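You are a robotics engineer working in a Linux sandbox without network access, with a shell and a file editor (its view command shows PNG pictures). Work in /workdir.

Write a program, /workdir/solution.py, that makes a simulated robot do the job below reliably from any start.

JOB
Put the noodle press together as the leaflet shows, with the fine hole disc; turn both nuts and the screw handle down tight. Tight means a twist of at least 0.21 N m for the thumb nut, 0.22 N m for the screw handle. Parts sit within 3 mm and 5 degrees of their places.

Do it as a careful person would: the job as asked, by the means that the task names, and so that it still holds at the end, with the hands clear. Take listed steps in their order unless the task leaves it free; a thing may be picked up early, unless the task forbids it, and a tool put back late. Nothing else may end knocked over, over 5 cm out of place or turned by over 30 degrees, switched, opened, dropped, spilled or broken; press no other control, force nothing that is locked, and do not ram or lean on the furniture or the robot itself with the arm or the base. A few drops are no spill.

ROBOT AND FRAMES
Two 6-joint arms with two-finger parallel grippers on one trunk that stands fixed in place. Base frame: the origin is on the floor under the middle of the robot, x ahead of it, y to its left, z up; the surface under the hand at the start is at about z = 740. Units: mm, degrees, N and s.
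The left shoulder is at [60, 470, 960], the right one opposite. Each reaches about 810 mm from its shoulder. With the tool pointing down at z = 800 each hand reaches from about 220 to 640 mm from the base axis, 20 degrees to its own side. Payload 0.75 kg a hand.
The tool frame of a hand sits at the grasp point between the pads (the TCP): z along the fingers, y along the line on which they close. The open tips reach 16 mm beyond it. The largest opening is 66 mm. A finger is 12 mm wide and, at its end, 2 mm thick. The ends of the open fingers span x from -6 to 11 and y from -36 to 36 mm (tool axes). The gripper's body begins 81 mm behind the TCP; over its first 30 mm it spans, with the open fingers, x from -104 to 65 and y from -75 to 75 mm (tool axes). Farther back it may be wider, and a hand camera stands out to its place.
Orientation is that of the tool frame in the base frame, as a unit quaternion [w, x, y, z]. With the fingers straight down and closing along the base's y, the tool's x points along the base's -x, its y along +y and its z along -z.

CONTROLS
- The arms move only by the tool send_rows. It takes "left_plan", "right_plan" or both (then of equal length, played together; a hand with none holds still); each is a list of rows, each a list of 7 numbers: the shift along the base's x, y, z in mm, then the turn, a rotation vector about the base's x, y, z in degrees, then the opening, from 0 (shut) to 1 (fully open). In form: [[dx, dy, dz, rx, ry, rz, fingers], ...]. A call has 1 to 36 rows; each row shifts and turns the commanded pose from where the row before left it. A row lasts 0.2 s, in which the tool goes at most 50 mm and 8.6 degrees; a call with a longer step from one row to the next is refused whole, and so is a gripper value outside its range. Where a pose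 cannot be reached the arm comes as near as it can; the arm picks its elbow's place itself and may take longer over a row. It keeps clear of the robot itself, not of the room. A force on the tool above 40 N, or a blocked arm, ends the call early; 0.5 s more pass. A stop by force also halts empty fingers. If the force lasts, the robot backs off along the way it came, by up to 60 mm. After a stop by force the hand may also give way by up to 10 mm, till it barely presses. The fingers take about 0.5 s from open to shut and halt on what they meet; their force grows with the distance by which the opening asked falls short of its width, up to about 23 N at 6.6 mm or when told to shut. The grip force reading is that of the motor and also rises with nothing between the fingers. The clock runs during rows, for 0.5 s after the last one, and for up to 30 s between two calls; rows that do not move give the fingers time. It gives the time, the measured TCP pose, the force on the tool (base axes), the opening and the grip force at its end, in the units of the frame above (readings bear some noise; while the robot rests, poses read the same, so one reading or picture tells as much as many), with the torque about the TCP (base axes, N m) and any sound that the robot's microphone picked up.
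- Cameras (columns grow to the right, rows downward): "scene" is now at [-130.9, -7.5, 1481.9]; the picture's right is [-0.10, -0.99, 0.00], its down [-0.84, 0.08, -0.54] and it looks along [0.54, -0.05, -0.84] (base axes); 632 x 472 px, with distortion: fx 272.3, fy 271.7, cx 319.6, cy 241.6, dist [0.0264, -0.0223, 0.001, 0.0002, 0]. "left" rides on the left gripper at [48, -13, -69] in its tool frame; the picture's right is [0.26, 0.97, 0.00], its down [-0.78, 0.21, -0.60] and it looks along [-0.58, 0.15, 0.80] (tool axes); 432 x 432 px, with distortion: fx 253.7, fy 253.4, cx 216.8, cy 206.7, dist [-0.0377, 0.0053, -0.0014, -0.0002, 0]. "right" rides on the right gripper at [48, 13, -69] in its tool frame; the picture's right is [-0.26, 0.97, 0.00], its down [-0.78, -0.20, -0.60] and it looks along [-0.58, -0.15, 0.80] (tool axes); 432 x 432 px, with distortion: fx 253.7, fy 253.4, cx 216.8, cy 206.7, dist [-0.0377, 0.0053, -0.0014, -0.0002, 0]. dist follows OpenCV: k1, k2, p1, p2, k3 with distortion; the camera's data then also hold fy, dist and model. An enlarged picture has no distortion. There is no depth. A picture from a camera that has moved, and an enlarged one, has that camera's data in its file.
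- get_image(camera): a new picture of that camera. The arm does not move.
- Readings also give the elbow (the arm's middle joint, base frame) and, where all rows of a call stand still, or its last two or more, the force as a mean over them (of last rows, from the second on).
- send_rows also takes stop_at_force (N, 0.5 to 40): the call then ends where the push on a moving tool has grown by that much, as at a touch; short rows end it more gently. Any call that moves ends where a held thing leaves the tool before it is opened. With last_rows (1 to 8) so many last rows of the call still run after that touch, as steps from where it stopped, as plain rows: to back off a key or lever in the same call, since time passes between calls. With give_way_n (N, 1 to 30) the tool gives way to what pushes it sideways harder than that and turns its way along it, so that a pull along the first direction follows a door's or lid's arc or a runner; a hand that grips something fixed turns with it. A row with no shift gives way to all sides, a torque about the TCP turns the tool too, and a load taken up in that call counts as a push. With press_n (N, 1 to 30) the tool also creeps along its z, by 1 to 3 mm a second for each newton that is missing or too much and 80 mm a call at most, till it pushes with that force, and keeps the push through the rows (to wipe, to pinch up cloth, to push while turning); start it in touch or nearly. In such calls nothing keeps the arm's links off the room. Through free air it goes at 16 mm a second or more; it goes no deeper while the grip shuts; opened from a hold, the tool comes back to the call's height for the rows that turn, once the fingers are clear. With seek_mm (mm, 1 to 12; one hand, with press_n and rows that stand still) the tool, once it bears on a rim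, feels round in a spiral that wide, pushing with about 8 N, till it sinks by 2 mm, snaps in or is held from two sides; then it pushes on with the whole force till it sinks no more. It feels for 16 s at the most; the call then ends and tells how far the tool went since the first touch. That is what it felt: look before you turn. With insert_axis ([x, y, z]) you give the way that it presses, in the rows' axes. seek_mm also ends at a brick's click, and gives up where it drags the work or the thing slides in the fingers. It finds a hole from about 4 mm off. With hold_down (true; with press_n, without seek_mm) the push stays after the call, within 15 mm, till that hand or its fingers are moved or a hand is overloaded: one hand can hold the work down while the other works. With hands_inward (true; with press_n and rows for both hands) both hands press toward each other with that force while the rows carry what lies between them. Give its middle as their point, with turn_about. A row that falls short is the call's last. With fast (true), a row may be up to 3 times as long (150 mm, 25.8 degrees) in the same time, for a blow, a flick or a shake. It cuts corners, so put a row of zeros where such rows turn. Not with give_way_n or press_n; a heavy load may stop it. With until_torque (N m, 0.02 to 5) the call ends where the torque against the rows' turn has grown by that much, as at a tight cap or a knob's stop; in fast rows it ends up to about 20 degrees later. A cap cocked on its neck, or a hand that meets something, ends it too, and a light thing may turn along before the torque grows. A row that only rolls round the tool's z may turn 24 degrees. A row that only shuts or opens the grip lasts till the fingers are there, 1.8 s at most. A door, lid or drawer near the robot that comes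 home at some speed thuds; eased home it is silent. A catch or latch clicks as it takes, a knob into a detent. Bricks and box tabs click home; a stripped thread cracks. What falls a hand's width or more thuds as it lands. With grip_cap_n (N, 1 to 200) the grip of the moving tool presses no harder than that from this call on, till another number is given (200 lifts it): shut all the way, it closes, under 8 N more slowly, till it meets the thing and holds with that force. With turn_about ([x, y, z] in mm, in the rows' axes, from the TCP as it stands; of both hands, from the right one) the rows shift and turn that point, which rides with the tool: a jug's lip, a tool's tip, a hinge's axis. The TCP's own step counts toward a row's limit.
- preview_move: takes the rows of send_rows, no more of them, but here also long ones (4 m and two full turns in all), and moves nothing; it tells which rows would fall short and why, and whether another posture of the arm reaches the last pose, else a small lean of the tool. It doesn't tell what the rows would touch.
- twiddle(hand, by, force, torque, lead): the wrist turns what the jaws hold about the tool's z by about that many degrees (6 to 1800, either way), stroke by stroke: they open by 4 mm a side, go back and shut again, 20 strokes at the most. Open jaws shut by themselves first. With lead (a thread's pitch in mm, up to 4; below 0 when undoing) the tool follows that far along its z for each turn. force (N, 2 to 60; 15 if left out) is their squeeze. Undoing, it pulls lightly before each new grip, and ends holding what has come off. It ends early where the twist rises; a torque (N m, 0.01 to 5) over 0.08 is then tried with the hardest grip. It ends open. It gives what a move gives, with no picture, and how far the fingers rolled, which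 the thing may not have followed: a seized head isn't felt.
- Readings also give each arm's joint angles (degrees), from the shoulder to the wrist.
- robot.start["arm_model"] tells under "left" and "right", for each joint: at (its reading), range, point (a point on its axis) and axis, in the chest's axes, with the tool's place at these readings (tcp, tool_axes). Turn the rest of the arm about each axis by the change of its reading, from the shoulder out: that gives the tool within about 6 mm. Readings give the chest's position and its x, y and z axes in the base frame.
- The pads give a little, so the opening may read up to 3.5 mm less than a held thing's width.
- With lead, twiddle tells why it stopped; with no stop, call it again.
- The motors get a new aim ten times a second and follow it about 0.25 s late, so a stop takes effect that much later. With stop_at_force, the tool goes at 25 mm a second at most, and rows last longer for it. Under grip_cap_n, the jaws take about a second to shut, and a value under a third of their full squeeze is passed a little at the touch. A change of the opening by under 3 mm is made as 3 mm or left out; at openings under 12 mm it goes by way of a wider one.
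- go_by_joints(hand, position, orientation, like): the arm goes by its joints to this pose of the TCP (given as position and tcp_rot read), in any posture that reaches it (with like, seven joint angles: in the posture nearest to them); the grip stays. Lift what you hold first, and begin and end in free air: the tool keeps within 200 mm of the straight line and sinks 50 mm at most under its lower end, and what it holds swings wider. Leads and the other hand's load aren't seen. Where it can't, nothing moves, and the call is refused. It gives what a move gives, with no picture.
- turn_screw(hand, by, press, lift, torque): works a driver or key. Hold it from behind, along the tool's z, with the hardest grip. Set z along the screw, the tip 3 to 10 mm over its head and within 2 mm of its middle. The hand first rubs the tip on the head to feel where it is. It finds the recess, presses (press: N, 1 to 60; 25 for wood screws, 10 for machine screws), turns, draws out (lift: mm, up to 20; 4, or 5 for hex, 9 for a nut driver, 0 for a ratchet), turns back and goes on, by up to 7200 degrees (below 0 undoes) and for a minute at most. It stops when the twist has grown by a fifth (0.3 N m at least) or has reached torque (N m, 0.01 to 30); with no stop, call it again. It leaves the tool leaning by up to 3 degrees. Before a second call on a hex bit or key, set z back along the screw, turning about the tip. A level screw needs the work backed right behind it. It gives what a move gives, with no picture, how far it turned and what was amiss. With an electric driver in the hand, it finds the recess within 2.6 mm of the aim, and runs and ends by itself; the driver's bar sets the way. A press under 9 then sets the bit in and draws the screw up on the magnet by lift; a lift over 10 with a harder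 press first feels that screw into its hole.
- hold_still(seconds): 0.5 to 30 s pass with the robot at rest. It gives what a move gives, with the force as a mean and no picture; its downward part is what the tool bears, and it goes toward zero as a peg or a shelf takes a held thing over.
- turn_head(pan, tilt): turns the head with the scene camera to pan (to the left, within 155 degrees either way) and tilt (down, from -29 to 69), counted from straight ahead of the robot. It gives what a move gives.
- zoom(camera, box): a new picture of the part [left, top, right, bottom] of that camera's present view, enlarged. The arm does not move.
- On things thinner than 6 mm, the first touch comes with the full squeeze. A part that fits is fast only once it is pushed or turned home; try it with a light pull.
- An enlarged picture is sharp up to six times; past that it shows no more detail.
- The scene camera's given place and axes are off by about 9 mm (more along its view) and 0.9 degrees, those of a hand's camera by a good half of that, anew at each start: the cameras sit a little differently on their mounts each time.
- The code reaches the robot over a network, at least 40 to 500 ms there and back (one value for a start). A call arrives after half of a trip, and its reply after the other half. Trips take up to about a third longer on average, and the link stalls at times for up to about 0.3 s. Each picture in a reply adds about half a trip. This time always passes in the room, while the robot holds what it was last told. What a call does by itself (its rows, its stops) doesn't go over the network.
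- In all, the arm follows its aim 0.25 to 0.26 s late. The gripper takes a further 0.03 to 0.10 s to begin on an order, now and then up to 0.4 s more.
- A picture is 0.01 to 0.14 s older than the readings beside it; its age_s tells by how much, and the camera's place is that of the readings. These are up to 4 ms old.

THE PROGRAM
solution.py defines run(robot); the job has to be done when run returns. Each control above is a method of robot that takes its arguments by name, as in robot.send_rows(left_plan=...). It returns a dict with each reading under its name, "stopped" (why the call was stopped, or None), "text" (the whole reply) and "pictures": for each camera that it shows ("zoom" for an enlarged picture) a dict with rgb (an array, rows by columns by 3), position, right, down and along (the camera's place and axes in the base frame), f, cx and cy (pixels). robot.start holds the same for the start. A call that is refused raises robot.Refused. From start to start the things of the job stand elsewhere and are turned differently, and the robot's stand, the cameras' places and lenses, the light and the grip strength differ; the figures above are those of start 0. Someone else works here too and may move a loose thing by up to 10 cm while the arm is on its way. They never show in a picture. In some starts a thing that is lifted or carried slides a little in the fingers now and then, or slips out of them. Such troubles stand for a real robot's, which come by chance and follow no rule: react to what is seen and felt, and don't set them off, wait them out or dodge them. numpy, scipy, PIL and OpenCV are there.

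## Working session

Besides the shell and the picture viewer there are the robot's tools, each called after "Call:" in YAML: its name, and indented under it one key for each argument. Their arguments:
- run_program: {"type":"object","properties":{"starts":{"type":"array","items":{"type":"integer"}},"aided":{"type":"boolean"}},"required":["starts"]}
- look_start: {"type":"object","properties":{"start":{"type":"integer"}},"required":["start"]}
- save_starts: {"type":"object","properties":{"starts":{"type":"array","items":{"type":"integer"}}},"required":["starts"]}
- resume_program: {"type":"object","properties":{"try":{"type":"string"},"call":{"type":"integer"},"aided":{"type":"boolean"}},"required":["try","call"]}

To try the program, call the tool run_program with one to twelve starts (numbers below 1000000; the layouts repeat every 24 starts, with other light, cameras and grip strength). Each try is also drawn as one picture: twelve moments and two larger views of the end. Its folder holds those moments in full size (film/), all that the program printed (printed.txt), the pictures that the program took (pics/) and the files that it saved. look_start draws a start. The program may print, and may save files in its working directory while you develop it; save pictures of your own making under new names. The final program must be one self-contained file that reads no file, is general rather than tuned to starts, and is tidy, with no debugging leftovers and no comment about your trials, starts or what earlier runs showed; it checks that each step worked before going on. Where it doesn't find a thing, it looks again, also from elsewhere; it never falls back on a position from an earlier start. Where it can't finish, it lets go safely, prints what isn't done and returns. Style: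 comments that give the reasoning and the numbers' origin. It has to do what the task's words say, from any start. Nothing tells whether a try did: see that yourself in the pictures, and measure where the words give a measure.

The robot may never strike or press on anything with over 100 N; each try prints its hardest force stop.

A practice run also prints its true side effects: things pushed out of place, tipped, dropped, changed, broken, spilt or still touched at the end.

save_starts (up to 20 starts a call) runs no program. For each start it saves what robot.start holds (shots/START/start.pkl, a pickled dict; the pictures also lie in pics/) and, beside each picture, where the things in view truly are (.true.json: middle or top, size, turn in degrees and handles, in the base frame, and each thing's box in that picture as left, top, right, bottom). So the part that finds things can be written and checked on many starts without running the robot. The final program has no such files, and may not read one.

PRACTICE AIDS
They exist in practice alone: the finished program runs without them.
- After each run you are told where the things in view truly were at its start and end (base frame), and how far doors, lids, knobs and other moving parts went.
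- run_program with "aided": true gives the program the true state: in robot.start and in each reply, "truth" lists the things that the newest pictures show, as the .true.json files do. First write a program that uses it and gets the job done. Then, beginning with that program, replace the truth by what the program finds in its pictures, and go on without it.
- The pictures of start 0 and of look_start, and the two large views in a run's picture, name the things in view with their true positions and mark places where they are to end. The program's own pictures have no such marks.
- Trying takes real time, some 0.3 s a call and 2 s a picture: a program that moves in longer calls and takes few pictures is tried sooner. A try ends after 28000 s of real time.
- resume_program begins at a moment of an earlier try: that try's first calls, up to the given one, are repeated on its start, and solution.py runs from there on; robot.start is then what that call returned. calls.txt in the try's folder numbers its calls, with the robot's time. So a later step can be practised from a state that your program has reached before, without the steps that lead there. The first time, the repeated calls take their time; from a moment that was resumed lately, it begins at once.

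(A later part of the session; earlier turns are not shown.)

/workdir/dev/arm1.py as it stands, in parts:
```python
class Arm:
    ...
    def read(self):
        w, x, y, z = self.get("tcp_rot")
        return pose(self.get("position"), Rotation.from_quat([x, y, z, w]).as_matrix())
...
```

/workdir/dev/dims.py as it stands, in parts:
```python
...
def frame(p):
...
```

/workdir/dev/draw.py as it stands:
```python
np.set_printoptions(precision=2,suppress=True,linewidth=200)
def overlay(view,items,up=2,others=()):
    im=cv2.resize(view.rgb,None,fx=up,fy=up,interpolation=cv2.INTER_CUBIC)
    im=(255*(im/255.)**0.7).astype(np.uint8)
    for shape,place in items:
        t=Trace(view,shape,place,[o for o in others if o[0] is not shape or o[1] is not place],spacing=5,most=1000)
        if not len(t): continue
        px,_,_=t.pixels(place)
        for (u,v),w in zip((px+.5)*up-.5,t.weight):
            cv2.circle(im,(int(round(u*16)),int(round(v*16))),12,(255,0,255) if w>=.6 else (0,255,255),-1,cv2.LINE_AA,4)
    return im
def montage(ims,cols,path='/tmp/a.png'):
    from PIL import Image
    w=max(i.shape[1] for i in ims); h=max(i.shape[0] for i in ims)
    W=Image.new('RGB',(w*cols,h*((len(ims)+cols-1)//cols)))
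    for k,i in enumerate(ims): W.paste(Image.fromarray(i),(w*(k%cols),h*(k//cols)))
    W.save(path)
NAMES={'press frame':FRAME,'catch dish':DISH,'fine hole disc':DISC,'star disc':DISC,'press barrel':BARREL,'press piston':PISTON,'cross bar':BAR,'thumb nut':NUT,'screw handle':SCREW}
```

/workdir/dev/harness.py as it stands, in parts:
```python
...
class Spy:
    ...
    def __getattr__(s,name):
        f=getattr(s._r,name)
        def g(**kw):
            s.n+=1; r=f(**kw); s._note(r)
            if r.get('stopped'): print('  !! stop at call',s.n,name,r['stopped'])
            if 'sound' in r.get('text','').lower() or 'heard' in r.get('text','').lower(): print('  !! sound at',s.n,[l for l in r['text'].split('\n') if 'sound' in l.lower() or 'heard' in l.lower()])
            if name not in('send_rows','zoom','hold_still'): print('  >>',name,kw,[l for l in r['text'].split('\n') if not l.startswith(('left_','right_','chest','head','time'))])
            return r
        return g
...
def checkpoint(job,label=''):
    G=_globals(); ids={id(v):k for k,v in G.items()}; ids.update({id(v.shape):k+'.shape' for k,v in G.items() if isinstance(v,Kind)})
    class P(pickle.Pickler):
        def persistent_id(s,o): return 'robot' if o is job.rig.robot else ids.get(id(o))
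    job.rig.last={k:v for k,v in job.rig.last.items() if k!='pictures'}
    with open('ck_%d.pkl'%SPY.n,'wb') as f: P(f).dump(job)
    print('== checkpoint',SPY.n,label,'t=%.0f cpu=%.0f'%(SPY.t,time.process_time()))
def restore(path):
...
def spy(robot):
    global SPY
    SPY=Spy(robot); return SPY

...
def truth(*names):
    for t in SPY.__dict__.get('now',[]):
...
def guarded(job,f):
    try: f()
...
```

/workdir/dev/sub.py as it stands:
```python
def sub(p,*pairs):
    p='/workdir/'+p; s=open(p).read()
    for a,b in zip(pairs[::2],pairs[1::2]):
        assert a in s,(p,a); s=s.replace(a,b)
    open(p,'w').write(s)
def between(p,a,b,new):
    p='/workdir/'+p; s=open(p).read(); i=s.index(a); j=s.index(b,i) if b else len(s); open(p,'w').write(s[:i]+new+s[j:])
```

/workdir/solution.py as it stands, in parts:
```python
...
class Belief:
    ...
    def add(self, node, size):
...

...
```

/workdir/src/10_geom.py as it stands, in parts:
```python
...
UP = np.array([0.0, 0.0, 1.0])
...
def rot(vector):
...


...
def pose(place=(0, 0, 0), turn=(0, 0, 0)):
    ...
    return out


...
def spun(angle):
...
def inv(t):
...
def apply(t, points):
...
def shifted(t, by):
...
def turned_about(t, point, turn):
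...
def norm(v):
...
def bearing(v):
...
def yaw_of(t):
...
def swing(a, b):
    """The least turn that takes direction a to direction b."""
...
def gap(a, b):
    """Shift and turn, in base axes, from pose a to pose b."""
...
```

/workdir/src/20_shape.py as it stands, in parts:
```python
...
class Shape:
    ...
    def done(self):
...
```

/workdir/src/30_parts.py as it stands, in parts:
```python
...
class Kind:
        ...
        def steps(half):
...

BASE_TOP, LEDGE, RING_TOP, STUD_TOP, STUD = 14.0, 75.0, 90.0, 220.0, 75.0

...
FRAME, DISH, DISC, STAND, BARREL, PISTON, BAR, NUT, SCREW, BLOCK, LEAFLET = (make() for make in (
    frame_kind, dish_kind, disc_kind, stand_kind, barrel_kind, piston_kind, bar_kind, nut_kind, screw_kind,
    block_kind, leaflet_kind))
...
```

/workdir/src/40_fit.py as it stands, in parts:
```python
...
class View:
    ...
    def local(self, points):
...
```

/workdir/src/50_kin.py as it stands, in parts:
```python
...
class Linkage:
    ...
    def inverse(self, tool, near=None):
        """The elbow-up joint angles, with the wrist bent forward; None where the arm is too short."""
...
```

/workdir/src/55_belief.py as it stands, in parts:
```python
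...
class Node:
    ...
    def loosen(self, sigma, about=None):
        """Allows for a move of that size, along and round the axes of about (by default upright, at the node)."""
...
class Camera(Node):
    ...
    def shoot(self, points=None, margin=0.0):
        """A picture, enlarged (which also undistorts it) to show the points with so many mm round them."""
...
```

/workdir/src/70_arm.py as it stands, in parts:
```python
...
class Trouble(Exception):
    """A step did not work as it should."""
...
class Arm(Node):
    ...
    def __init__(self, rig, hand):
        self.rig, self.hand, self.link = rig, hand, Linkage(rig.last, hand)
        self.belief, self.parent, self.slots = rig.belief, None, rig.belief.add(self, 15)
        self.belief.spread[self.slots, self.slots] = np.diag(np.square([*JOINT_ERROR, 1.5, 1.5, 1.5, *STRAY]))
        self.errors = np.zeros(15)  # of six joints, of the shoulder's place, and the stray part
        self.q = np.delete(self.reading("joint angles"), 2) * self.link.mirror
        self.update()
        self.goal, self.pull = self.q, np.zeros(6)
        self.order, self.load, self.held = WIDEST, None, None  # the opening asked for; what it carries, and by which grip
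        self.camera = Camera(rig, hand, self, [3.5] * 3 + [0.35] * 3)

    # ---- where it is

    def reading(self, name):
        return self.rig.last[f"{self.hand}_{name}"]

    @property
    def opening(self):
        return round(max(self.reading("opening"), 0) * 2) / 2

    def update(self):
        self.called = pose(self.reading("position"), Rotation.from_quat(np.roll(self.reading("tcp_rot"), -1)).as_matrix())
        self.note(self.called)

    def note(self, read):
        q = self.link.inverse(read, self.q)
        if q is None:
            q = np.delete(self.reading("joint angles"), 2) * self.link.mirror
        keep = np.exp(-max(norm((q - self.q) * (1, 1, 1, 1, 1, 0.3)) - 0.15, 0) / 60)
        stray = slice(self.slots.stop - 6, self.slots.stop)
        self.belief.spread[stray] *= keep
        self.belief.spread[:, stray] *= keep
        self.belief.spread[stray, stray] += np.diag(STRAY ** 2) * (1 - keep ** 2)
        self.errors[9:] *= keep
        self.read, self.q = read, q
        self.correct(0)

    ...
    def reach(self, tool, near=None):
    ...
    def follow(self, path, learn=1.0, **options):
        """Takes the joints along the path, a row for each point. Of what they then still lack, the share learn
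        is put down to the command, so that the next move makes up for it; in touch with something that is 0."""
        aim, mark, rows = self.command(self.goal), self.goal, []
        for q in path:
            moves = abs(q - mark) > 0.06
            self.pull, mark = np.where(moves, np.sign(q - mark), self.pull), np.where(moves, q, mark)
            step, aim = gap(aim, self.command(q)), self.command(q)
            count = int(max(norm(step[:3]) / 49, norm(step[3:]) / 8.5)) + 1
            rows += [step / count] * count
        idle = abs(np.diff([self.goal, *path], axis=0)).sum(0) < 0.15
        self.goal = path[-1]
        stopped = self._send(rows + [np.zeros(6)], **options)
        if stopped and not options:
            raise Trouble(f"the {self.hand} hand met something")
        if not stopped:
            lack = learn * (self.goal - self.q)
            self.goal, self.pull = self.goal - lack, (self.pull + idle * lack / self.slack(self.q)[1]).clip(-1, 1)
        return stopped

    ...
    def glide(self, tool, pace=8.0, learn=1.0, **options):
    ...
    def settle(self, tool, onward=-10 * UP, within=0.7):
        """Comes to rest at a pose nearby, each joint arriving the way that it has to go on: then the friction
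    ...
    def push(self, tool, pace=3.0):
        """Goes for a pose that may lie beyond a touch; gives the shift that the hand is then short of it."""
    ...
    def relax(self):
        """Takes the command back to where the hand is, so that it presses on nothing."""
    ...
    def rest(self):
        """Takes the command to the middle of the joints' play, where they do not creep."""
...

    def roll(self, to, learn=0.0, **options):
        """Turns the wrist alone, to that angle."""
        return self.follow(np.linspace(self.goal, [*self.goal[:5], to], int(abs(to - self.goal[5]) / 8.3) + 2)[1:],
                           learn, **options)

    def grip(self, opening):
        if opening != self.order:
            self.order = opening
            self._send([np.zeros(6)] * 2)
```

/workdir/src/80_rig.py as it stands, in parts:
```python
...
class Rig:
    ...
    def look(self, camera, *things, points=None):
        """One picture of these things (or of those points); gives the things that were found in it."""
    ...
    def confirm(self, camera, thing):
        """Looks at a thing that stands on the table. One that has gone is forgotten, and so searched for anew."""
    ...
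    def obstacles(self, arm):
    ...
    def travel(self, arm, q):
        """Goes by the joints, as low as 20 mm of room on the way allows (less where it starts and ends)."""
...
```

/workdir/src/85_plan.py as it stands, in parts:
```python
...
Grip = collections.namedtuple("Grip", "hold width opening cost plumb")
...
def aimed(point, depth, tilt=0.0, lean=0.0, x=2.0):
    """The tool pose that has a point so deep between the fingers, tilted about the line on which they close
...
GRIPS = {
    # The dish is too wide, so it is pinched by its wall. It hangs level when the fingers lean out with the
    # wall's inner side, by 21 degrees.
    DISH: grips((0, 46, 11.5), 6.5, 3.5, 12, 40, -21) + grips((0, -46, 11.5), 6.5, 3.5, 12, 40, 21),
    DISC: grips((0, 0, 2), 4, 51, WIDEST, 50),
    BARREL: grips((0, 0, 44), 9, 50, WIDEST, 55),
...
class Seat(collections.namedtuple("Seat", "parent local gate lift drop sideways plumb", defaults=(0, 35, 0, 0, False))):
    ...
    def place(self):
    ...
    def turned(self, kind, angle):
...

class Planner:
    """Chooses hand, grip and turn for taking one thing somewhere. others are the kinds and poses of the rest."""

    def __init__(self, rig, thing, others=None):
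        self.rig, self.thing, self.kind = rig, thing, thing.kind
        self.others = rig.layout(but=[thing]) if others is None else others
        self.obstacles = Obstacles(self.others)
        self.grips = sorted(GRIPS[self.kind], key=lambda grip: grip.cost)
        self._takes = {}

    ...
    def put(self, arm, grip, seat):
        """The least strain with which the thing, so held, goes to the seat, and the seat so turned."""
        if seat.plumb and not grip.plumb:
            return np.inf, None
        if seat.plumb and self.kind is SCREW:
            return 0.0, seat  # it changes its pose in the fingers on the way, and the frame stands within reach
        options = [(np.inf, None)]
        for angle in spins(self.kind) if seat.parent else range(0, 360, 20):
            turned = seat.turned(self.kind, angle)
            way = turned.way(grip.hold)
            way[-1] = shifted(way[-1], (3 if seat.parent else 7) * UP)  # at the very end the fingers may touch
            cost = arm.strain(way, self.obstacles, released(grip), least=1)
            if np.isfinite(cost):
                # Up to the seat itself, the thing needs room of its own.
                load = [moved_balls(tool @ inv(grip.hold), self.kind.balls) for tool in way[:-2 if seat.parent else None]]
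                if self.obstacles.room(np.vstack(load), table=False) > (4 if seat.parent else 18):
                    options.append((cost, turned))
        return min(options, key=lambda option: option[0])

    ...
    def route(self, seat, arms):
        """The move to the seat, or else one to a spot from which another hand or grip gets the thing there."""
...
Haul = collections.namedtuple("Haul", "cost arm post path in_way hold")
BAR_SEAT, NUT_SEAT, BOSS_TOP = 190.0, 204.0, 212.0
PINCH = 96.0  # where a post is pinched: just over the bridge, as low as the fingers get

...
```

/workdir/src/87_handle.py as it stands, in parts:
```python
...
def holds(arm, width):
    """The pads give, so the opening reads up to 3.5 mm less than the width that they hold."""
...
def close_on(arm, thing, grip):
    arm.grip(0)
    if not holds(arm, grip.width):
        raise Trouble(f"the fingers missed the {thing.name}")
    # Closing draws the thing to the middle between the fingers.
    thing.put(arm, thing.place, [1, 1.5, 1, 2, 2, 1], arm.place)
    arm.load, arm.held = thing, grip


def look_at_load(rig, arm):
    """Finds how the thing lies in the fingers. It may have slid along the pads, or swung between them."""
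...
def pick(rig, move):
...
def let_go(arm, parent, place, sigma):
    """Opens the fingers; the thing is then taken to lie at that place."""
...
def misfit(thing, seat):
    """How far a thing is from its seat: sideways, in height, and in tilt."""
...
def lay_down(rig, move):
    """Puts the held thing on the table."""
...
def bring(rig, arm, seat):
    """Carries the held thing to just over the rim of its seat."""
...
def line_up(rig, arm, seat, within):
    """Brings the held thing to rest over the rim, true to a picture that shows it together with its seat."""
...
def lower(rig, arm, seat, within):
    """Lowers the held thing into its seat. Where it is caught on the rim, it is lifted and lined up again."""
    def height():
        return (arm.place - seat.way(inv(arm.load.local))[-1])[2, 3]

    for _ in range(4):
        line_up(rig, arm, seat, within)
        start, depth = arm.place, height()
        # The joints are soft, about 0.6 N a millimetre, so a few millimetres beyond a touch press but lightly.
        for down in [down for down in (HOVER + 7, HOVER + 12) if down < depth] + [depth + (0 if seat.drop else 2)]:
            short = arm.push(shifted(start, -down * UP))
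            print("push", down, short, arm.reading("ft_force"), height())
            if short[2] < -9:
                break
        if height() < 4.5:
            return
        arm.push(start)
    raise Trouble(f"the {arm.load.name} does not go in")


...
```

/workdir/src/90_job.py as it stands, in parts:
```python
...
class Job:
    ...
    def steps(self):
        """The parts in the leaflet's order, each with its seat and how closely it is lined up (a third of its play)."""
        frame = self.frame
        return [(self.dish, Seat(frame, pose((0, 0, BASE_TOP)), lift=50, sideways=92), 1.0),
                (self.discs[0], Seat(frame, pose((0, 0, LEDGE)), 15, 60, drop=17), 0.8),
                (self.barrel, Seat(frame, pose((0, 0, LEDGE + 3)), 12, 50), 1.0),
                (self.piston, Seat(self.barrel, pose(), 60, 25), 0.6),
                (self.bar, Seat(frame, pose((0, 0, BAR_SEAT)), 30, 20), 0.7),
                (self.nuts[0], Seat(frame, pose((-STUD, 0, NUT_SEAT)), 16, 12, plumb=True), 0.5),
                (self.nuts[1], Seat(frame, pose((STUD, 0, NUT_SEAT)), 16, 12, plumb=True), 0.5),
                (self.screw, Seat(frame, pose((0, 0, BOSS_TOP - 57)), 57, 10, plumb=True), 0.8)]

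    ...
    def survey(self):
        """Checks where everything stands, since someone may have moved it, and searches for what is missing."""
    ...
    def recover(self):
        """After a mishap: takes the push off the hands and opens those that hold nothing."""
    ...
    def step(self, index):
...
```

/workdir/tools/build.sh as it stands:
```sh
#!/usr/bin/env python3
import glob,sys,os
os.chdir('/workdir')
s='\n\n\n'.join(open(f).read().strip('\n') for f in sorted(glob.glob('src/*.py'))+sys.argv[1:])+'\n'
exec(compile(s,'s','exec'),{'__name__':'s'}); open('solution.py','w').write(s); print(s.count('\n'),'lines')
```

```bash
cd /workdir
python3 - <<'E'
exec(open('dev/sub.py').read())
sub('src/70_arm.py','''        q = self.link.inverse(read, self.q)
        if q is None:
            q = np.delete(self.reading("joint angles"), 2) * self.link.mirror
''','''        # The pose is given more finely than the joint angles are.
        q = self.link.inverse(read, self.joints)
        q = self.joints if q is None else q
''','''        self.q = np.delete(self.reading("joint angles"), 2) * self.link.mirror
''','''        self.q = self.joints
''','''    @property
    def opening(self):''','''    @property
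    def joints(self):
        return np.delete(self.reading("joint angles"), 2) * self.link.mirror

    @property
    def twist(self):
        """The torque against turning clockwise, with the wrist's own friction in it."""
        return -self.read[:3, 2] @ self.reading("torque")

    @property
    def opening(self):''','''            count = int(max(norm(step[:3]) / 49, norm(step[3:]) / 8.5)) + 1
''','''            count = int(max(norm(step[:3]) / 49, norm(step[3:]) / (23.5 if options.get("fast") else 8.5))) + 1
''','''        if stopped and not options:
''','''        if stopped and "torque grew" not in stopped:
''')
between('src/70_arm.py','    def roll(self','    def grip(self','')
sub('src/30_parts.py','BASE_TOP, LEDGE, RING_TOP, STUD_TOP, STUD = 14.0, 75.0, 90.0, 220.0, 75.0','''BASE_TOP, LEDGE, RING_TOP, BAR_SEAT, NUT_SEAT, BOSS_TOP, STUD_TOP = 14.0, 75.0, 90.0, 190.0, 204.0, 212.0, 220.0
STUD = 75.0  # from the frame's middle to a post
HANDLE = (0, 0, 90)  # the middle of the screw's handle, from its tip''')
sub('src/85_plan.py','BAR_SEAT, NUT_SEAT, BOSS_TOP = 190.0, 204.0, 212.0\n','',
'''        if seat.plumb and self.kind is SCREW:
            return 0.0, seat  # it changes its pose in the fingers on the way, and the frame stands within reach
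''','''        if seat.plumb and self.kind is SCREW:
            cost = folding(arm, seat.parent, inv(grip.hold), self.obstacles)[0]
            return cost, seat if np.isfinite(cost) else None
''','''class Planner:
''','''def folding(arm, frame, held, obstacles):
    """The strain and the tool's poses of swinging the screw upright between the fingers, which hold it by the ends
    of its handle. Its shank goes under the cross bar's edge, and the hand rises round that edge."""
    def at(angle, clear=0.0, back=0.0):
        along = rot(angle * np.cross(UP, out)) @ UP
        across = np.cross(np.cross(UP, out), along)
        # The shank, of radius 6, bears on the edge 18 mm from its tip.
        return pose(edge + (72 + back) * along + (6 + clear) * across - turn @ apply(held, HANDLE), turn)

    shank, options = -held[:3, 2], []
    start = np.degrees(np.arctan2(abs(shank[0]), shank[2]))
    for side in (1, -1):
        out, edge = side * frame.place[:3, 1], apply(frame.place, (0, side * 15, BAR_SEAT))
        turn = rot((0, 0, bearing(out * np.sign(shank[0])))) @ rot((0, 180, 0))
        way = [at(start, 10, 40), at(start, 10), *map(at, np.linspace(start, 0, int(start / 6) + 2)), at(0, 10), at(0, 10, 60)]
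        options.append((arm.strain([way[0], *way[1::3]], obstacles), way))
    return min(options, key=lambda option: option[0])


class Planner:
''')
sub('src/90_job.py','NUT_SEAT)), 16, 12, plumb=True), 0.5),\n                (self.nuts[1]','NUT_SEAT)), 16, 12, 7, plumb=True), 0.6),\n                (self.nuts[1]','NUT_SEAT)), 16, 12, plumb=True), 0.5)','NUT_SEAT)), 16, 12, 7, plumb=True), 0.6)')
E
cat > src/88_thread.py <<'E'
# ---------------------------------------------------------------- screwing home

# grip is how the fingers take it from above, lift how far they rise to go back round it, and tight the twist asked for.
Thread = collections.namedtuple("Thread", "pitch grip lift tight")
THREADS = {NUT: Thread(1.25, GRIPS[NUT][0]._replace(opening=42), 0, 0.21),
           SCREW: Thread(4.0, Grip(aimed(HANDLE, 6, x=0), 18, 38, 0, True), 22, 0.22)}
ROLL = 158.0  # how far the wrist is turned either way


def upright_tool(tool, about):
    return turned_about(tool, about, swing(tool[:3, 2], -UP))


def rolled(q, to, step):
    """A path on which the wrist alone turns, to that angle."""
    return list(np.linspace(q, [*q[:5], to], int(abs(to - q[5]) / step) + 2)[1:])


def over_thread(arm, thing, seat):
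    """The tool's pose for a stroke: upright on the thread's axis, with the wrist wound back as far as it can be."""
    tool = pose((*seat.place[:2, 3], thing.place[2, 3])) @ spun(yaw_of(thing.place)) @ THREADS[thing.kind].grip.hold
    q = arm.link.inverse(tool)
    if q is None:
        raise Trouble(f"the {arm.hand} hand does not reach the {thing.name}")
    # The handle can be taken again after each half turn, a nut at any turn.
    room = q[5] - arm.errors[5] + ROLL
    return tool @ spun(-room + (room % 180 if thing.kind is SCREW else 0))


def tighten(arm, idle):
    """Turns on by small steps, and gives the greatest twist beyond the idle one. The pads slip at about 0.35 N m
    and then creep off sideways, so it goes no farther than needed."""
    most = 0.0
    for _ in range(6):
        arm.follow(rolled(arm.goal, arm.goal[5] + 2, 3) * 3, learn=0)
        print("   twist %.2f" % arm.twist, arm.q[5], arm.reading("opening"))
        most = max(most, arm.twist - idle)
        if most > 0.31:
            break
    return most


def screw_home(rig, arm, thing, seat):
    """Turns a thing that stands on its thread down, stroke by stroke, till it is tight."""
    thread, idle, stuck = THREADS[thing.kind], [0.06], 0
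    arm.grip(thread.grip.opening)
    for stroke in range(60):
        tool = over_thread(arm, thing, seat)
        down, up = arm.reach(tool), arm.reach(shifted(tool, thread.lift * UP))
        if norm(gap(arm.place, tool)[:2]) > 15:
            rig.travel(arm, arm.reach(shifted(tool, 45 * UP)))
            rig.confirm(arm.camera, seat.parent)
            continue
        rise = [np.r_[(arm.goal + (up - arm.goal) * share)[:5], arm.goal[5]] for share in (0.3, 0.8, 1, 1)] * (thread.lift > 0)
        sink = [up + (down - up) * share for share in (0, 0, 0.3, 0.7, 0.9, 1)] * (thread.lift > 0)
        arm.follow(rise + rolled([arm.goal, *rise][-1], down[5], 23) + sink, fast=True)
        thing.loosen([0.3, 0.3, 0.7, 0.5, 0.5, 5])
        if thing not in rig.look(arm.camera, seat.parent, thing, points=np.r_[thing.outline, [seat.place[:3, 3]]]):
            raise Trouble(f"the {thing.name} is not to be seen on its thread")
        tool = over_thread(arm, thing, seat)
        print("stroke", stroke, "off", gap(arm.place, tool), "misfit", np.array(misfit(thing, seat))); truth(thing.name)
        if norm(gap(arm.place, tool) * (1, 1, 0.4, 0.5, 0.5, 0.1)) > 1.5:
            arm.settle(tool, within=1.0)
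        arm.rest()
        arm.grip(0)
        if not holds(arm, thread.grip.width):
            raise Trouble(f"the fingers missed the {thing.name}")
        # A stop takes a quarter of a second, so the last turns are made slowly.
        start, near = arm.q[5], misfit(thing, seat)[1] < thread.pitch * (ROLL - arm.q[5]) / 360 + 1.5
        stopped = arm.follow(rolled(arm.goal, ROLL, 8.3 if near else 23), 0, until_torque=0.1 if near else 0.2, fast=not near)
        turn = arm.q[5] - start
        print("   rolled", turn, "twist %.2f" % arm.twist, arm.reading("ft_force"), arm.reading("opening"))
        thing.local = shifted(thing.local @ spun(-turn), -thread.pitch * turn / 360 * UP)
        twist = tighten(arm, np.median(idle)) if stopped else idle.append(arm.twist)
        if stopped:
            arm.relax()
        arm.grip(thread.grip.opening)
        if stopped and twist > 0.12:
            stuck += 1
            if twist > thread.tight + 0.07 or stuck == 3:
                break
    arm.glide(shifted(arm.place, 30 * UP), 8)
    thing.loosen([0.3, 0.3, 2, 0.5, 0.5, 10])
    rig.look(arm.camera, seat.parent, thing)
    print("home", thing.name, twist, np.array(misfit(thing, seat))); truth(thing.name)


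def fold(rig, arm, frame):
    """Swings the held screw in line with the fingers."""
    screw = arm.load
    for _ in range(3):
        angle = norm(swing(-screw.local[:3, 2], UP))
        print("fold", angle, apply(screw.local, HANDLE), arm.reading("opening"))
        if angle < 4:
            return
        strain, way = folding(arm, frame, screw.local, rig.obstacles(arm))
        if np.isinf(strain):
            break
        rig.travel(arm, arm.reach(way[0]))
        look_at_load(rig, arm)
        rig.confirm(arm.camera, frame)
        way = folding(arm, frame, screw.local, rig.obstacles(arm))[1]
        arm.glide(way[1], 8)
        for part in np.array_split(way[2:-2], 3):
            arm.follow([arm.reach(tool, arm.goal) for tool in part], learn=0)
            print("  folding", gap(arm.place, part[-1]), arm.reading("ft_force"), arm.reading("opening")); arm.camera.shoot(); truth("screw", "frame")
        arm.glide(way[-2], 5)
        handle = apply(screw.place, HANDLE)
        screw.put(arm, turned_about(screw.place, handle, swing(screw.place[:3, 2], UP)), [1, 0.5, 1, 1, 4, 1],
                  pose(handle, arm.place[:3, :3]))
        arm.glide(way[-1], 10)
        look_at_load(rig, arm)
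    raise Trouble("the screw does not swing upright in the fingers")


def start_screw(rig, arm, seat, within):
    """Sets the held screw into the boss, and gives it its first turn before letting go."""
    screw = arm.load
    fold(rig, arm, seat.parent)
    seat = seat.turned(SCREW, arm.link.inverse(seat.place @ inv(screw.local))[5] + ROLL - 8)
    bring(rig, arm, seat)
    line_up(rig, arm, seat, within)
    p0 = arm.place
    for d in (9, 12, 15, 18, 21, 24, 27):
        sh = arm.push(shifted(p0, -d * UP)); look_at_load(rig, arm); print(d, sh, arm.reading("ft_force"), np.array(misfit(screw, seat)), apply(screw.local, HANDLE)); truth("screw")
        if sh[2] < -3: break
    handle = np.r_[seat.place[:2, 3], apply(screw.place, HANDLE)[2]]
    tool = upright_tool(shifted(arm.place, handle - apply(screw.place, HANDLE)), handle)
    path = [arm.goal]
    for angle in np.arange(0, ROLL - arm.goal[5], 8):
        path.append(arm.reach(shifted(turned_about(tool, handle, -angle * UP), -(2 + 4 * angle / 360) * UP), path[-1]))
    arm.follow(path[1:], learn=0)
    look_at_load(rig, arm); print("turned", arm.twist, arm.reading("ft_force"), np.array(misfit(screw, seat))); truth("screw")
    arm.relax()
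    p0 = arm.place
    print("pull", arm.push(shifted(p0, 5 * UP)), arm.reading("ft_force")); truth("screw")
    arm.push(p0)
    let_go(arm, seat.parent, screw.place, [1, 1, 1, 1, 1, 2])
    arm.glide(shifted(arm.place, 22 * UP), 6)
E
cat > dev/expJ.py <<'E'
def run(robot):
    spy(robot); job=restore('/workdir/runs/027_start0/ck_366.pkl'); rig=job.rig
    def go():
        for k in (5,6,7):
            thing,seat,within=job.steps()[k]
            for _ in range(3):
                try:
                    move=Planner(rig,thing).route(seat,[rig.arms[1]]); arm=move.arm; print('move',move.cost,move.seat.place[:3,3])
                    pick(rig,move)
                    if move.seat.parent is None: lay_down(rig,move); continue
                    if k==7: start_screw(rig,arm,move.seat,within)
                    else:
                        bring(rig,arm,move.seat); lower(rig,arm,move.seat,within); let_go(arm,job.frame,thing.place,[1,1,1,2,2,1])
                    break
                except Trouble as t:
                    print('Trouble',t)
                    if k==7: raise
                    job.recover(); job.survey()
            checkpoint(job,'set')
            screw_home(rig,arm,thing,seat); job.done.append(thing)
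            checkpoint(job,'home')
    guarded(job,go)
E
tools/build.sh dev/harness.py dev/expJ.py; (for i in 1 2 3; do sleep 60; top -b -n1 | head -12; done > /tmp/top.txt 2>&1 &)
```

```text
2392 lines
```

Call:
resume_program:
  try: "027_start0"
  call: 366
  aided: true

```text
start 0: the program crashed; ended at 882 s after 277 calls; force stops 0; side effects: none; picture: runs/032_start0/film.png
truly, at the start (base frame, mm): press frame middle [466.0, -44.0, 850.0], turned -123.0 degrees; catch dish middle [427.0, 390.0, 748.0], turned -143.0 degrees; fine hole disc middle [300.0, 240.0, 753.0], turned -90.0 degrees; press barrel middle [298.0, 62.0, 770.0], turned 52.0 degrees; press piston middle [324.0, -210.0, 777.0], turned 111.0 degrees; cross bar middle [456.0, -425.0, 751.0], turned -172.0 degrees; thumb nut middle [421.0, -228.0, 748.0], turned 3.0 degrees; thumb nut middle [317.0, -88.0, 748.0], turned -164.0 degrees; screw handle middle [289.0, -315.0, 752.0], turned 161.0 degrees; star disc middle [300.0, 140.0, 753.0], turned -90.0 degrees
truly, at the end (base frame, mm): press frame middle [368.0, -136.0, 850.0], turned -139.0 degrees; catch dish middle [369.0, -133.0, 762.0], turned -40.0 degrees; press barrel middle [369.0, -136.0, 848.0], turned 18.0 degrees; press piston middle [370.0, -135.0, 855.0], turned 97.0 degrees; cross bar middle [369.0, -136.0, 941.0], turned -139.0 degrees; thumb nut middle [425.0, -87.0, 952.0], turned 55.0 degrees; thumb nut middle [311.0, -185.0, 952.0], turned -166.0 degrees; screw handle middle [369.0, -136.0, 955.0], turned 163.0 degrees; star disc middle [300.0, 140.0, 753.0], turned -90.0 degrees; noodle press leaflet middle [743.0, -51.0, 873.0], turned -91.0 degrees
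245 sur 0.0 d [-0.1  0.  -0.1  0.   0.   0. ] err [ 3.4  0.9 -0.6] tilt 0.7/0
18 [-0.3  0.6 -1.7] [7.6, 8.1, 1.4] [ 1.  45.1  0.8] [ 0.2 -0.1 11.6]
    TRUTH screw handle [368.0, -137.0, 989.0] 108.0 0 [940.0, 1039.0]
    [627] right sees screw   ok sc 0.65 n 241 sur 0.0 d [-0.  0. -0.  0.  0. -0.] err [ 3.6  0.5 -1.3] tilt 0.8/0
21 [-0.3  0.9 -1.9] [7.2, 9.0, 3.2] [ 1.2 42.4  0.8] [ 0.2 -0.1 11.6]
    TRUTH screw handle [368.0, -137.0, 987.0] 108.0 0 [937.0, 1036.0]
    crept [ 0.1 -0.2 -0.3  0.1  0.   0. ]
    [629] right sees screw   ok sc 0.65 n 235 sur 0.0 d [ 0.  0.  0. -0. -0. -0.] err [ 3.4  0.6 -1.7] tilt 0.8/0
24 [-0.2  0.8 -1.8] [7.7, 8.5, 2.1] [ 1.  39.   0.9] [ 0.2 -0.1 11.5]
    TRUTH screw handle [368.0, -137.0, 984.0] 108.0 0 [934.0, 1033.0]
    [631] right sees screw   ok sc 0.67 n 230 sur 0.0 d [ 0.1 -0.   0.1 -0.  -0.  -0.1] err [ 3.4  0.7 -1. ] tilt 0.8/0
27 [-0.1  0.8 -2.1] [7.2, 8.9, 2.8] [ 1.1 36.7  0.9] [ 0.2 -0.1 11.4]
    TRUTH screw handle [368.0, -137.0, 981.0] 108.0 0 [931.0, 1031.0]
    crept [ 0.1 -0.   0.3  0.   0.  -0. ]
    [634] right sees screw   ok sc 0.66 n 211 sur 0.7 d [ 0.3  0.7 -0.6  0.6 -0.2  0.3] err [ 3.5 -0.5 -2.5] tilt 0.7/2
turned 0.0446946395639755 [1.6, 0.4, -0.5] [ 1.5 25.2  0.6]
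    TRUTH screw handle [369.0, -136.0, 971.0] 164.0 2 [921.0, 1020.0]
pull [-0.4 -0.3  2.5] [-5.7, -4.9, -3.7]
    TRUTH screw handle [369.0, -136.0, 972.0] 163.0 2 [922.0, 1022.0]
== checkpoint 640 set t=875 cpu=12
    crept [-0.1  0.2  0.3 -0.  -0.  -0.1]
    [643] right sees frame   ok sc 0.74 n 230 sur 0.4 d [ 1.3  0.3 -0.1  0.  -0.2 -0.1] err [ 2.8  0.1 -0.2] tilt 0.1/0
    [643] right sees screw   NO sc 0.36 n 193 sur 1.3 d [-0.3 -0.6  1.1  0.8 -0.5 -0.2] err [ 3.4  0.4 10.4] tilt 1.1/0
== checkpoint 643 CRASH t=882 cpu=12
Traceback (most recent call last):
  File "solution.py", line 2392, in run
    guarded(job,go)
    ~~~~~~~^^^^^^^^
  File "solution.py", line 2365, in guarded
    try: f()
         ~^^
  File "solution.py", line 2390, in go
    screw_home(rig,arm,thing,seat); job.done.append(thing)
    ~~~~~~~~~~^^^^^^^^^^^^^^^^^^^^
  File "solution.py", line 2055, in screw_home
    raise Trouble(f"the {thing.name} is not to be seen on its thread")
<run_path>.Trouble: the screw is not to be seen on its thread
```

```bash
cd /workdir; head -13 /tmp/top.txt; grep -v "sees\|crept" runs/032_start0/printed.txt | cut -c1-160 | sed 's/thumb nut//' | head -150
```

```text
top - 18:57:51 up  4:10,  0 users,  load average: 0.16, 0.06, 0.04
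Tasks: 83 total, 1 running, 82 sleep, 0 d-sleep, 0 stopped, 0 zombie
%Cpu(s):  0.0 us,  0.0 sy,  0.0 ni,100.0 id,  0.0 wa,  0.0 hi,  0.0 si,  0.0 st 
MiB Mem :   3984.7 total,   3487.7 free,    420.0 used,    301.2 buff/cache     
MiB Swap:      0.0 total,      0.0 free,      0.0 used.   3564.8 avail Mem 

  PID USER      PR  NI    VIRT    RES    SHR S  %CPU  %MEM     TIME+ COMMAND
    1 root      10 -10   67792  15104   9996 S   0.0   0.4   0:37.61 process_a+
    2 root      20   0       0      0      0 S   0.0   0.0   0:00.00 kthreadd
    3 root      20   0       0      0      0 S   0.0   0.0   0:00.00 pool_work+
    4 root       0 -20       0      0      0 I   0.0   0.0   0:00.00 kworker/R+
    5 root       0 -20       0      0      0 I   0.0   0.0   0:00.00 kworker/R+
top - 18:58:51 up  4:11,  0 users,  load average: 0.06, 0.05, 0.03
restored; arms off by [array([0., 0., 0., 0., 0., 0.]), array([-0.5,  0.3, -0.1,  0.1,  0.1,  0.1])]
move 1.273094750596679 [ 314.9 -184.7  944.1]
    settle right in 4: [-0.1  0.4  0.6 -0.1  0.2  0.2]
    settle right in 2: [-0.3 -0.5 -0.1 -0.1  0.1 -0.3]
lined [[-0.1  0.2  0.4]]
push 13.0 [ 0.5  0.3 -0.9] [-0.9, 0.7, 2.8] 3.261946749113804
push 15.39482857285077 [ 0.9  0.4 -0.2] [-0.4, 1.0, 7.2] 0.24712171755993495
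== checkpoint 394 set t=456 cpu=2
stroke 0 off [ 0.   2.2 -0.1 -0.8 -0.7  1. ] misfit [1.5 6.7 0.7]
    TRUTH  [311.0, -185.0, 959.0] -155.0 0 [951.0, 967.0]
    settle right in 1: [-0.6 -0.4 -1.3 -0.1  0.1 -0.2]
   rolled 316.27662144718465 twist 0.08 [-0.4, -0.5, 0.1] 28.1
stroke 1 off [-0.5  0.1 -3.7  0.1 -0.1  0.2] misfit [1.6 5.3 0.9]
    TRUTH  [311.0, -185.0, 958.0] -110.0 0 [950.0, 966.0]
    settle right in 1: [-0.4 -0.8  0.2 -0.  -0.   0. ]
   rolled 315.23963528572347 twist 0.03 [-1.9, -0.6, -4.0] 28.1
stroke 2 off [-0.6  0.2  0.1  0.1 -0.1  0. ] misfit [1.5 4.4 0.5]
    TRUTH  [311.0, -185.0, 957.0] -67.0 0 [949.0, 965.0]
   rolled 315.4067023230057 twist 0.06 [1.7, 3.7, 0.0] 28.8
stroke 3 off [-1.4 -0.4 -1.5 -0.1  0.1 -0.1] misfit [1.4 3.4 0.3]
    TRUTH  [311.0, -185.0, 956.0] -24.0 0 [948.0, 964.0]
    settle right in 1: [ 0.6  0.5 -0.4  0.   0.1  0.3]
   rolled 315.1147287752417 twist 0.06 [0.5, 2.2, -0.5] 29.2
stroke 4 off [-0.9 -0.1 -2.4 -0.2 -0.  -0.3] misfit [1.3 2.3 0.2]
    TRUTH  [311.0, -185.0, 955.0] 23.0 0 [947.0, 963.0]
   rolled 316.4380471089845 twist 0.06 [-1.9, -1.2, -4.4] 28.1
stroke 5 off [-2.6 -1.2 -3.9 -0.3  0.2  0.4] misfit [1.2 1.3 0.1]
    TRUTH  [311.0, -185.0, 954.0] 70.0 0 [946.0, 962.0]
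    settle right in 1: [-0.7 -0.2  0.2  0.1 -0.1  0.3]
   rolled 315.2546791108061 twist 0.05 [0.5, 3.5, -0.3] 28.1
stroke 6 off [-1.6 -0.3 -1.3  0.  -0.2 -0. ] misfit [1.2 0.2 0.2]
    TRUTH  [311.0, -185.0, 953.0] 112.0 0 [945.0, 961.0]
    settle right in 1: [-0.3 -0.2 -0.7 -0.2 -0.2 -0.1]
  !! stop at call 443 send_rows stopped in row 36 (right hand): the torque grew by the amount asked; the commanded pose is now the measured one
   rolled 274.27656511415626 twist -0.13 [-1.7, 1.7, 0.3] 28.4
   twist 0.28 116.18098039013245 28.4
   twist 0.29 118.0114093722743 28.4
   twist 0.14 120.92349497368109 28.1
   twist 0.20 122.504871423103 28.1
   twist 0.20 124.44298292196308 27.7
   twist 0.20 126.58156924460675 27.4
stroke 7 off [ 1.8 -1.7 -1.9  0.5 -0.7 -0.7] misfit [ 1.2 -0.6  0.1]
    TRUTH  [311.0, -185.0, 952.0] -165.0 0 [944.0, 960.0]
    settle right in 2: [ 0.3  0.8 -0.4 -0.2  0.1  0.3]
  !! stop at call 458 send_rows stopped in row 3 (right hand): the torque grew by the amount asked; the commanded pose is now the measured one
   rolled 12.105006661193727 twist -0.26 [-0.1, 0.7, -0.1] 28.1
   twist 0.23 -145.94871423719326 28.1
   twist 0.31 -144.00954856014468 28.1
   twist 0.30 -142.17588913095085 28.1
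   twist 0.37 -140.2554420315382 28.1
home nut 0.31195838929209596 [ 0.8 -1.6  0.1]
    TRUTH  [311.0, -185.0, 952.0] -166.0 0 [944.0, 960.0]
== checkpoint 466 home t=590 cpu=3
move 2.041790545506095 [427.8 -86.1 943.9]
    settle right in 2: [ 0.2 -0.1  0.1 -0.2 -0.2 -0.1]
    settle right in 2: [ 0.4 -0.1 -0.3 -0.3 -0.  -0.2]
lined [[-0.2  0.5  0.2]]
push 13.0 [-0.1  0.5 -0.5] [11.0, 11.6, 2.4] 2.762921307465831
push 15.226062474100218 [-0.2  0.4 -0.8] [9.6, 10.0, 0.1] 0.7522504329771209
== checkpoint 492 set t=630 cpu=5
stroke 0 off [-1.6  1.4 -7.  -1.4 -0.3  0.9] misfit [0.2 7.6 1.2]
    TRUTH  [424.0, -87.0, 959.0] 124.0 0 [951.0, 967.0]
    TRUTH  [311.0, -185.0, 952.0] -166.0 0 [944.0, 960.0]
    settle right in 3: [ 0.4  0.1  1.7  0.4 -0.3  0.1]
   rolled 315.6069679416643 twist 0.07 [8.0, 8.6, -0.1] 28.1
stroke 1 off [-1.3  0.5 -1.5  0.2 -0.2  0. ] misfit [0.1 6.5 1.2]
    TRUTH  [424.0, -87.0, 959.0] 176.0 0 [951.0, 967.0]
    TRUTH  [311.0, -185.0, 952.0] -166.0 0 [944.0, 960.0]
   rolled 315.8364257253638 twist 0.06 [-1.8, -1.1, 0.3] 28.1
stroke 2 off [-2.4  0.1 -4.4 -0.2  0.1  0. ] misfit [0.2 4.9 0.8]
    TRUTH  [424.0, -87.0, 958.0] -141.0 0 [950.0, 966.0]
    TRUTH  [311.0, -185.0, 952.0] -166.0 0 [944.0, 960.0]
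    settle right in 3: [ 0.1 -0.7 -1.3 -0.1 -0.1 -0.1]
   rolled 315.5488729517752 twist 0.05 [5.9, 4.2, 2.1] 29.2
stroke 3 off [ 0.4  0.5 -1.1  0.4 -0.2  0.2] misfit [0.3 4.3 0.9]
    TRUTH  [424.0, -87.0, 956.0] -97.0 0 [948.0, 964.0]
    TRUTH  [311.0, -185.0, 952.0] -166.0 0 [944.0, 960.0]
   rolled 315.33304549512684 twist 0.03 [7.7, 7.0, 4.5] 29.2
stroke 4 off [-0.4  0.5 -3.5  0.4 -0.2  0.1] misfit [0.2 3.3 1. ]
    TRUTH  [424.0, -87.0, 955.0] -49.0 0 [947.0, 963.0]
    TRUTH  [311.0, -185.0, 952.0] -166.0 0 [944.0, 960.0]
    settle right in 3: [ 0.  -0.2 -0.1 -0.3 -0.  -0.2]
   rolled 316.09272738022526 twist 0.05 [0.7, 2.3, 0.6] 28.1
stroke 5 off [-1.3 -0.  -3.1 -0.2  0.1  0.2] misfit [0.1 2.2 1. ]
    TRUTH  [424.0, -87.0, 954.0] -4.0 0 [946.0, 962.0]
    TRUTH  [311.0, -185.0, 952.0] -166.0 0 [944.0, 960.0]
    settle right in 4: [-0.6  0.2 -0.1  0.1  0.2 -0.1]
   rolled 315.59128358278616 twist 0.05 [7.9, 9.2, 7.3] 28.1
stroke 6 off [-1.4 -0.3 -4.2 -0.2  0.3 -0.1] misfit [0.2 1.  1.1]
    TRUTH  [425.0, -87.0, 953.0] 40.0 0 [945.0, 961.0]
    TRUTH  [311.0, -185.0, 952.0] -166.0 0 [944.0, 960.0]
    settle right in 1: [-0.1  0.  -1.1  0.   0.1 -0.1]
   rolled 315.71162836412884 twist 0.06 [3.2, 5.0, 1.3] 29.2
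stroke 7 off [-1.   0.5 -3.7 -0.1 -0.1 -0.3] misfit [0.1 0.2 1.3]
    TRUTH  [425.0, -87.0, 952.0] 84.0 0 [944.0, 960.0]
    TRUTH  [311.0, -185.0, 952.0] -166.0 0 [944.0, 960.0]
    settle right in 1: [-0.1  0.2  0.9 -0.1  0.1  0.1]
  !! stop at call 557 send_rows stopped in row 3 (right hand): the torque grew by the amount asked; the commanded pose is now the measured one
   rolled 19.495351547336497 twist -0.08 [1.6, 1.6, 1.0] 28.8
   twist 0.05 -137.62066587129448 28.4
   twist 0.09 -135.4423217812296 28.4
   twist 0.02 -133.49673814826812 28.1
   twist 0.08 -131.45491996642735 28.1
   twist 0.17 -129.6882134264158 28.1
   twist 0.14 -127.6251024011073 28.1
stroke 8 off [-0.4  0.  -1.8 -0.3 -0.1 -1. ] misfit [0.2 0.2 1.5]
    TRUTH  [425.0, -87.0, 952.0] 65.0 0 [944.0, 960.0]
    TRUTH  [311.0, -185.0, 952.0] -166.0 0 [944.0, 960.0]
  !! stop at call 570 send_rows stopped in row 2 (right hand): the torque grew by the amount asked; the commanded pose is now the measured one
   rolled 2.944995718519891 twist -0.25 [5.0, 4.1, 6.3] 28.1
   twist 0.25 -156.05318663954347 28.1
   twist 0.31 -154.51413348607053 28.1
   twist 0.31 -152.39958469611025 28.1
   twist 0.35 -150.61891756646855 28.1
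   twist 0.38 -148.80036785604028 28.1
home nut 0.32081921489720255 [0.3 0.3 1.5]
    TRUTH  [425.0, -87.0, 952.0] 55.0 0 [944.0, 960.0]
    TRUTH  [311.0, -185.0, 952.0] -166.0 0 [944.0, 960.0]
== checkpoint 579 home t=778 cpu=8
move 2.096390017211597 [ 371.  -135.9  894.9]
    settle right in 2: [-0.1  0.3 -0.1 -0.1  0.3 -0.1]
fold 90.51178988752996 [ 3.6 -0.3  9.2] 61.2
  folding [-2.   1.9  2.3  0.3 -0.   0.2] [0.5, -1.3, -7.9] 61.2
    TRUTH press frame [368.0, -136.0, 850.0] -139.0 0 [740.0, 960.0]
    TRUTH screw handle [398.0, -171.0, 939.0] 41.0 63 [907.0, 972.0]
  folding [-2.7  2.4  0.5  0.3  0.4  0.6] [1.1, -2.5, -6.4] 61.6
    TRUTH press frame [368.0, -136.0, 850.0] -139.0 0 [740.0, 960.0]
    TRUTH screw handle [392.0, -163.0, 955.0] 40.0 29 [906.0, 1003.0]
  folding [-5.1  3.1 -0.4  0.3  0.3  0.5] [-5.6, -8.3, -3.2] 61.2
    TRUTH press frame [368.0, -136.0, 850.0] -139.0 0 [740.0, 960.0]
    TRUTH screw handle [384.0, -153.0, 961.0] 40.0 2 [911.0, 1011.0]
fold 1.988595114698876 [ 0.9 -0.1 10.5] 61.2
    settle right in 3: [-0.1 -0.   0.8  0.2  0.1 -0.1]
lined [[ 0.2  0.1 -0.7]]
9 [ 0.4  0.8 -1.3] [8.0, 9.1, 3.1] [ 0.4 54.3  0.3] [ 0.6 -0.1 10.9]
    TRUTH screw handle [367.0, -137.0, 998.0] 108.0 0 [949.0, 1048.0]
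12 [-0.3  0.6 -1.9] [7.5, 8.7, 2.5] [ 1.  51.4  0.8] [ 0.3 -0.1 11.3]
    TRUTH screw handle [368.0, -137.0, 996.0] 108.0 0 [946.0, 1045.0]
15 [-0.3  0.7 -2.4] [7.0, 8.1, 2.3] [ 1.2 48.9  0.8] [ 0.2 -0.1 11.5]
    TRUTH screw handle [368.0, -137.0, 993.0] 108.0 0 [944.0, 1043.0]
18 [-0.3  0.6 -1.7] [7.6, 8.1, 1.4] [ 1.  45.1  0.8] [ 0.2 -0.1 11.6]
    TRUTH screw handle [368.0, -137.0, 989.0] 108.0 0 [940.0, 1039.0]
21 [-0.3  0.9 -1.9] [7.2, 9.0, 3.2] [ 1.2 42.4  0.8] [ 0.2 -0.1 11.6]
    TRUTH screw handle [368.0, -137.0, 987.0] 108.0 0 [937.0, 1036.0]
24 [-0.2  0.8 -1.8] [7.7, 8.5, 2.1] [ 1.  39.   0.9] [ 0.2 -0.1 11.5]
    TRUTH screw handle [368.0, -137.0, 984.0] 108.0 0 [934.0, 1033.0]
27 [-0.1  0.8 -2.1] [7.2, 8.9, 2.8] [ 1.1 36.7  0.9] [ 0.2 -0.1 11.4]
    TRUTH screw handle [368.0, -137.0, 981.0] 108.0 0 [931.0, 1031.0]
turned 0.0446946395639755 [1.6, 0.4, -0.5] [ 1.5 25.2  0.6]
    TRUTH screw handle [369.0, -136.0, 971.0] 164.0 2 [921.0, 1020.0]
```

```bash
cd /workdir && python3 - <<'E'
exec(open('/workdir/dev/sub.py').read())
sub('dev/harness.py',"""        f=getattr(s._r,name)
""","""        f=getattr(s._r,name)
        if name=='Refused': return f
""")
E
tools/build.sh dev/harness.py dev/log.py; python3 -m pyflakes --version 2>&1 | head -1; cat > tools/names.py <<'E'
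import ast,builtins,sys,symtable
src=open('/workdir/solution.py').read()
top=symtable.symtable(src,'s','exec'); G={s.get_name() for s in top.get_symbols() if s.is_assigned() or s.is_imported() or s.is_namespace()}|set(dir(builtins))
used=set()
def walk(t):
    for s in t.get_symbols():
        if s.is_referenced() and (s.is_global() or t is top):
            used.add(s.get_name())
            if s.get_name() not in G: print('undefined',s.get_name(),'in',t.get_name())
        if t.get_type()=='function' and s.is_local() and not s.is_referenced() and not s.is_parameter() and s.get_name()!='_' and not any(s.get_name() in c.get_frees() for c in t.get_children() if c.get_type()=='function'): print('unused local',s.get_name(),'in',t.get_name())
    for c in t.get_children(): walk(c)
walk(top)
if len(sys.argv)>1:
    print('unused globals',sorted(G-used-set(dir(builtins))))
    tree=ast.parse(src); attrs={n.attr for n in ast.walk(tree) if isinstance(n,ast.Attribute) and isinstance(n.ctx,ast.Load)}
    print('unused methods',[f.name for c in ast.walk(tree) if isinstance(c,ast.ClassDef) for f in c.body if isinstance(f,ast.FunctionDef) and f.name not in attrs and not f.name.startswith('__')])
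E
python3 tools/names.py
```

```text
2546 lines
python3.13: No module named pyflakes
unused local count in _add
unused local low in hand_balls
unused local r in hand_balls
unused local angle in edge_maps
unused local along in eased
unused local view in look
unused local loose in hauls
unused local lane in hauls
unused local move in layout_after
unused local there in pinches
unused local pads in look_at_load
unused local rel0 in observe
unused local shape in observe
unused local items in observe
undefined NAMES in observe
undefined JOB in run
```

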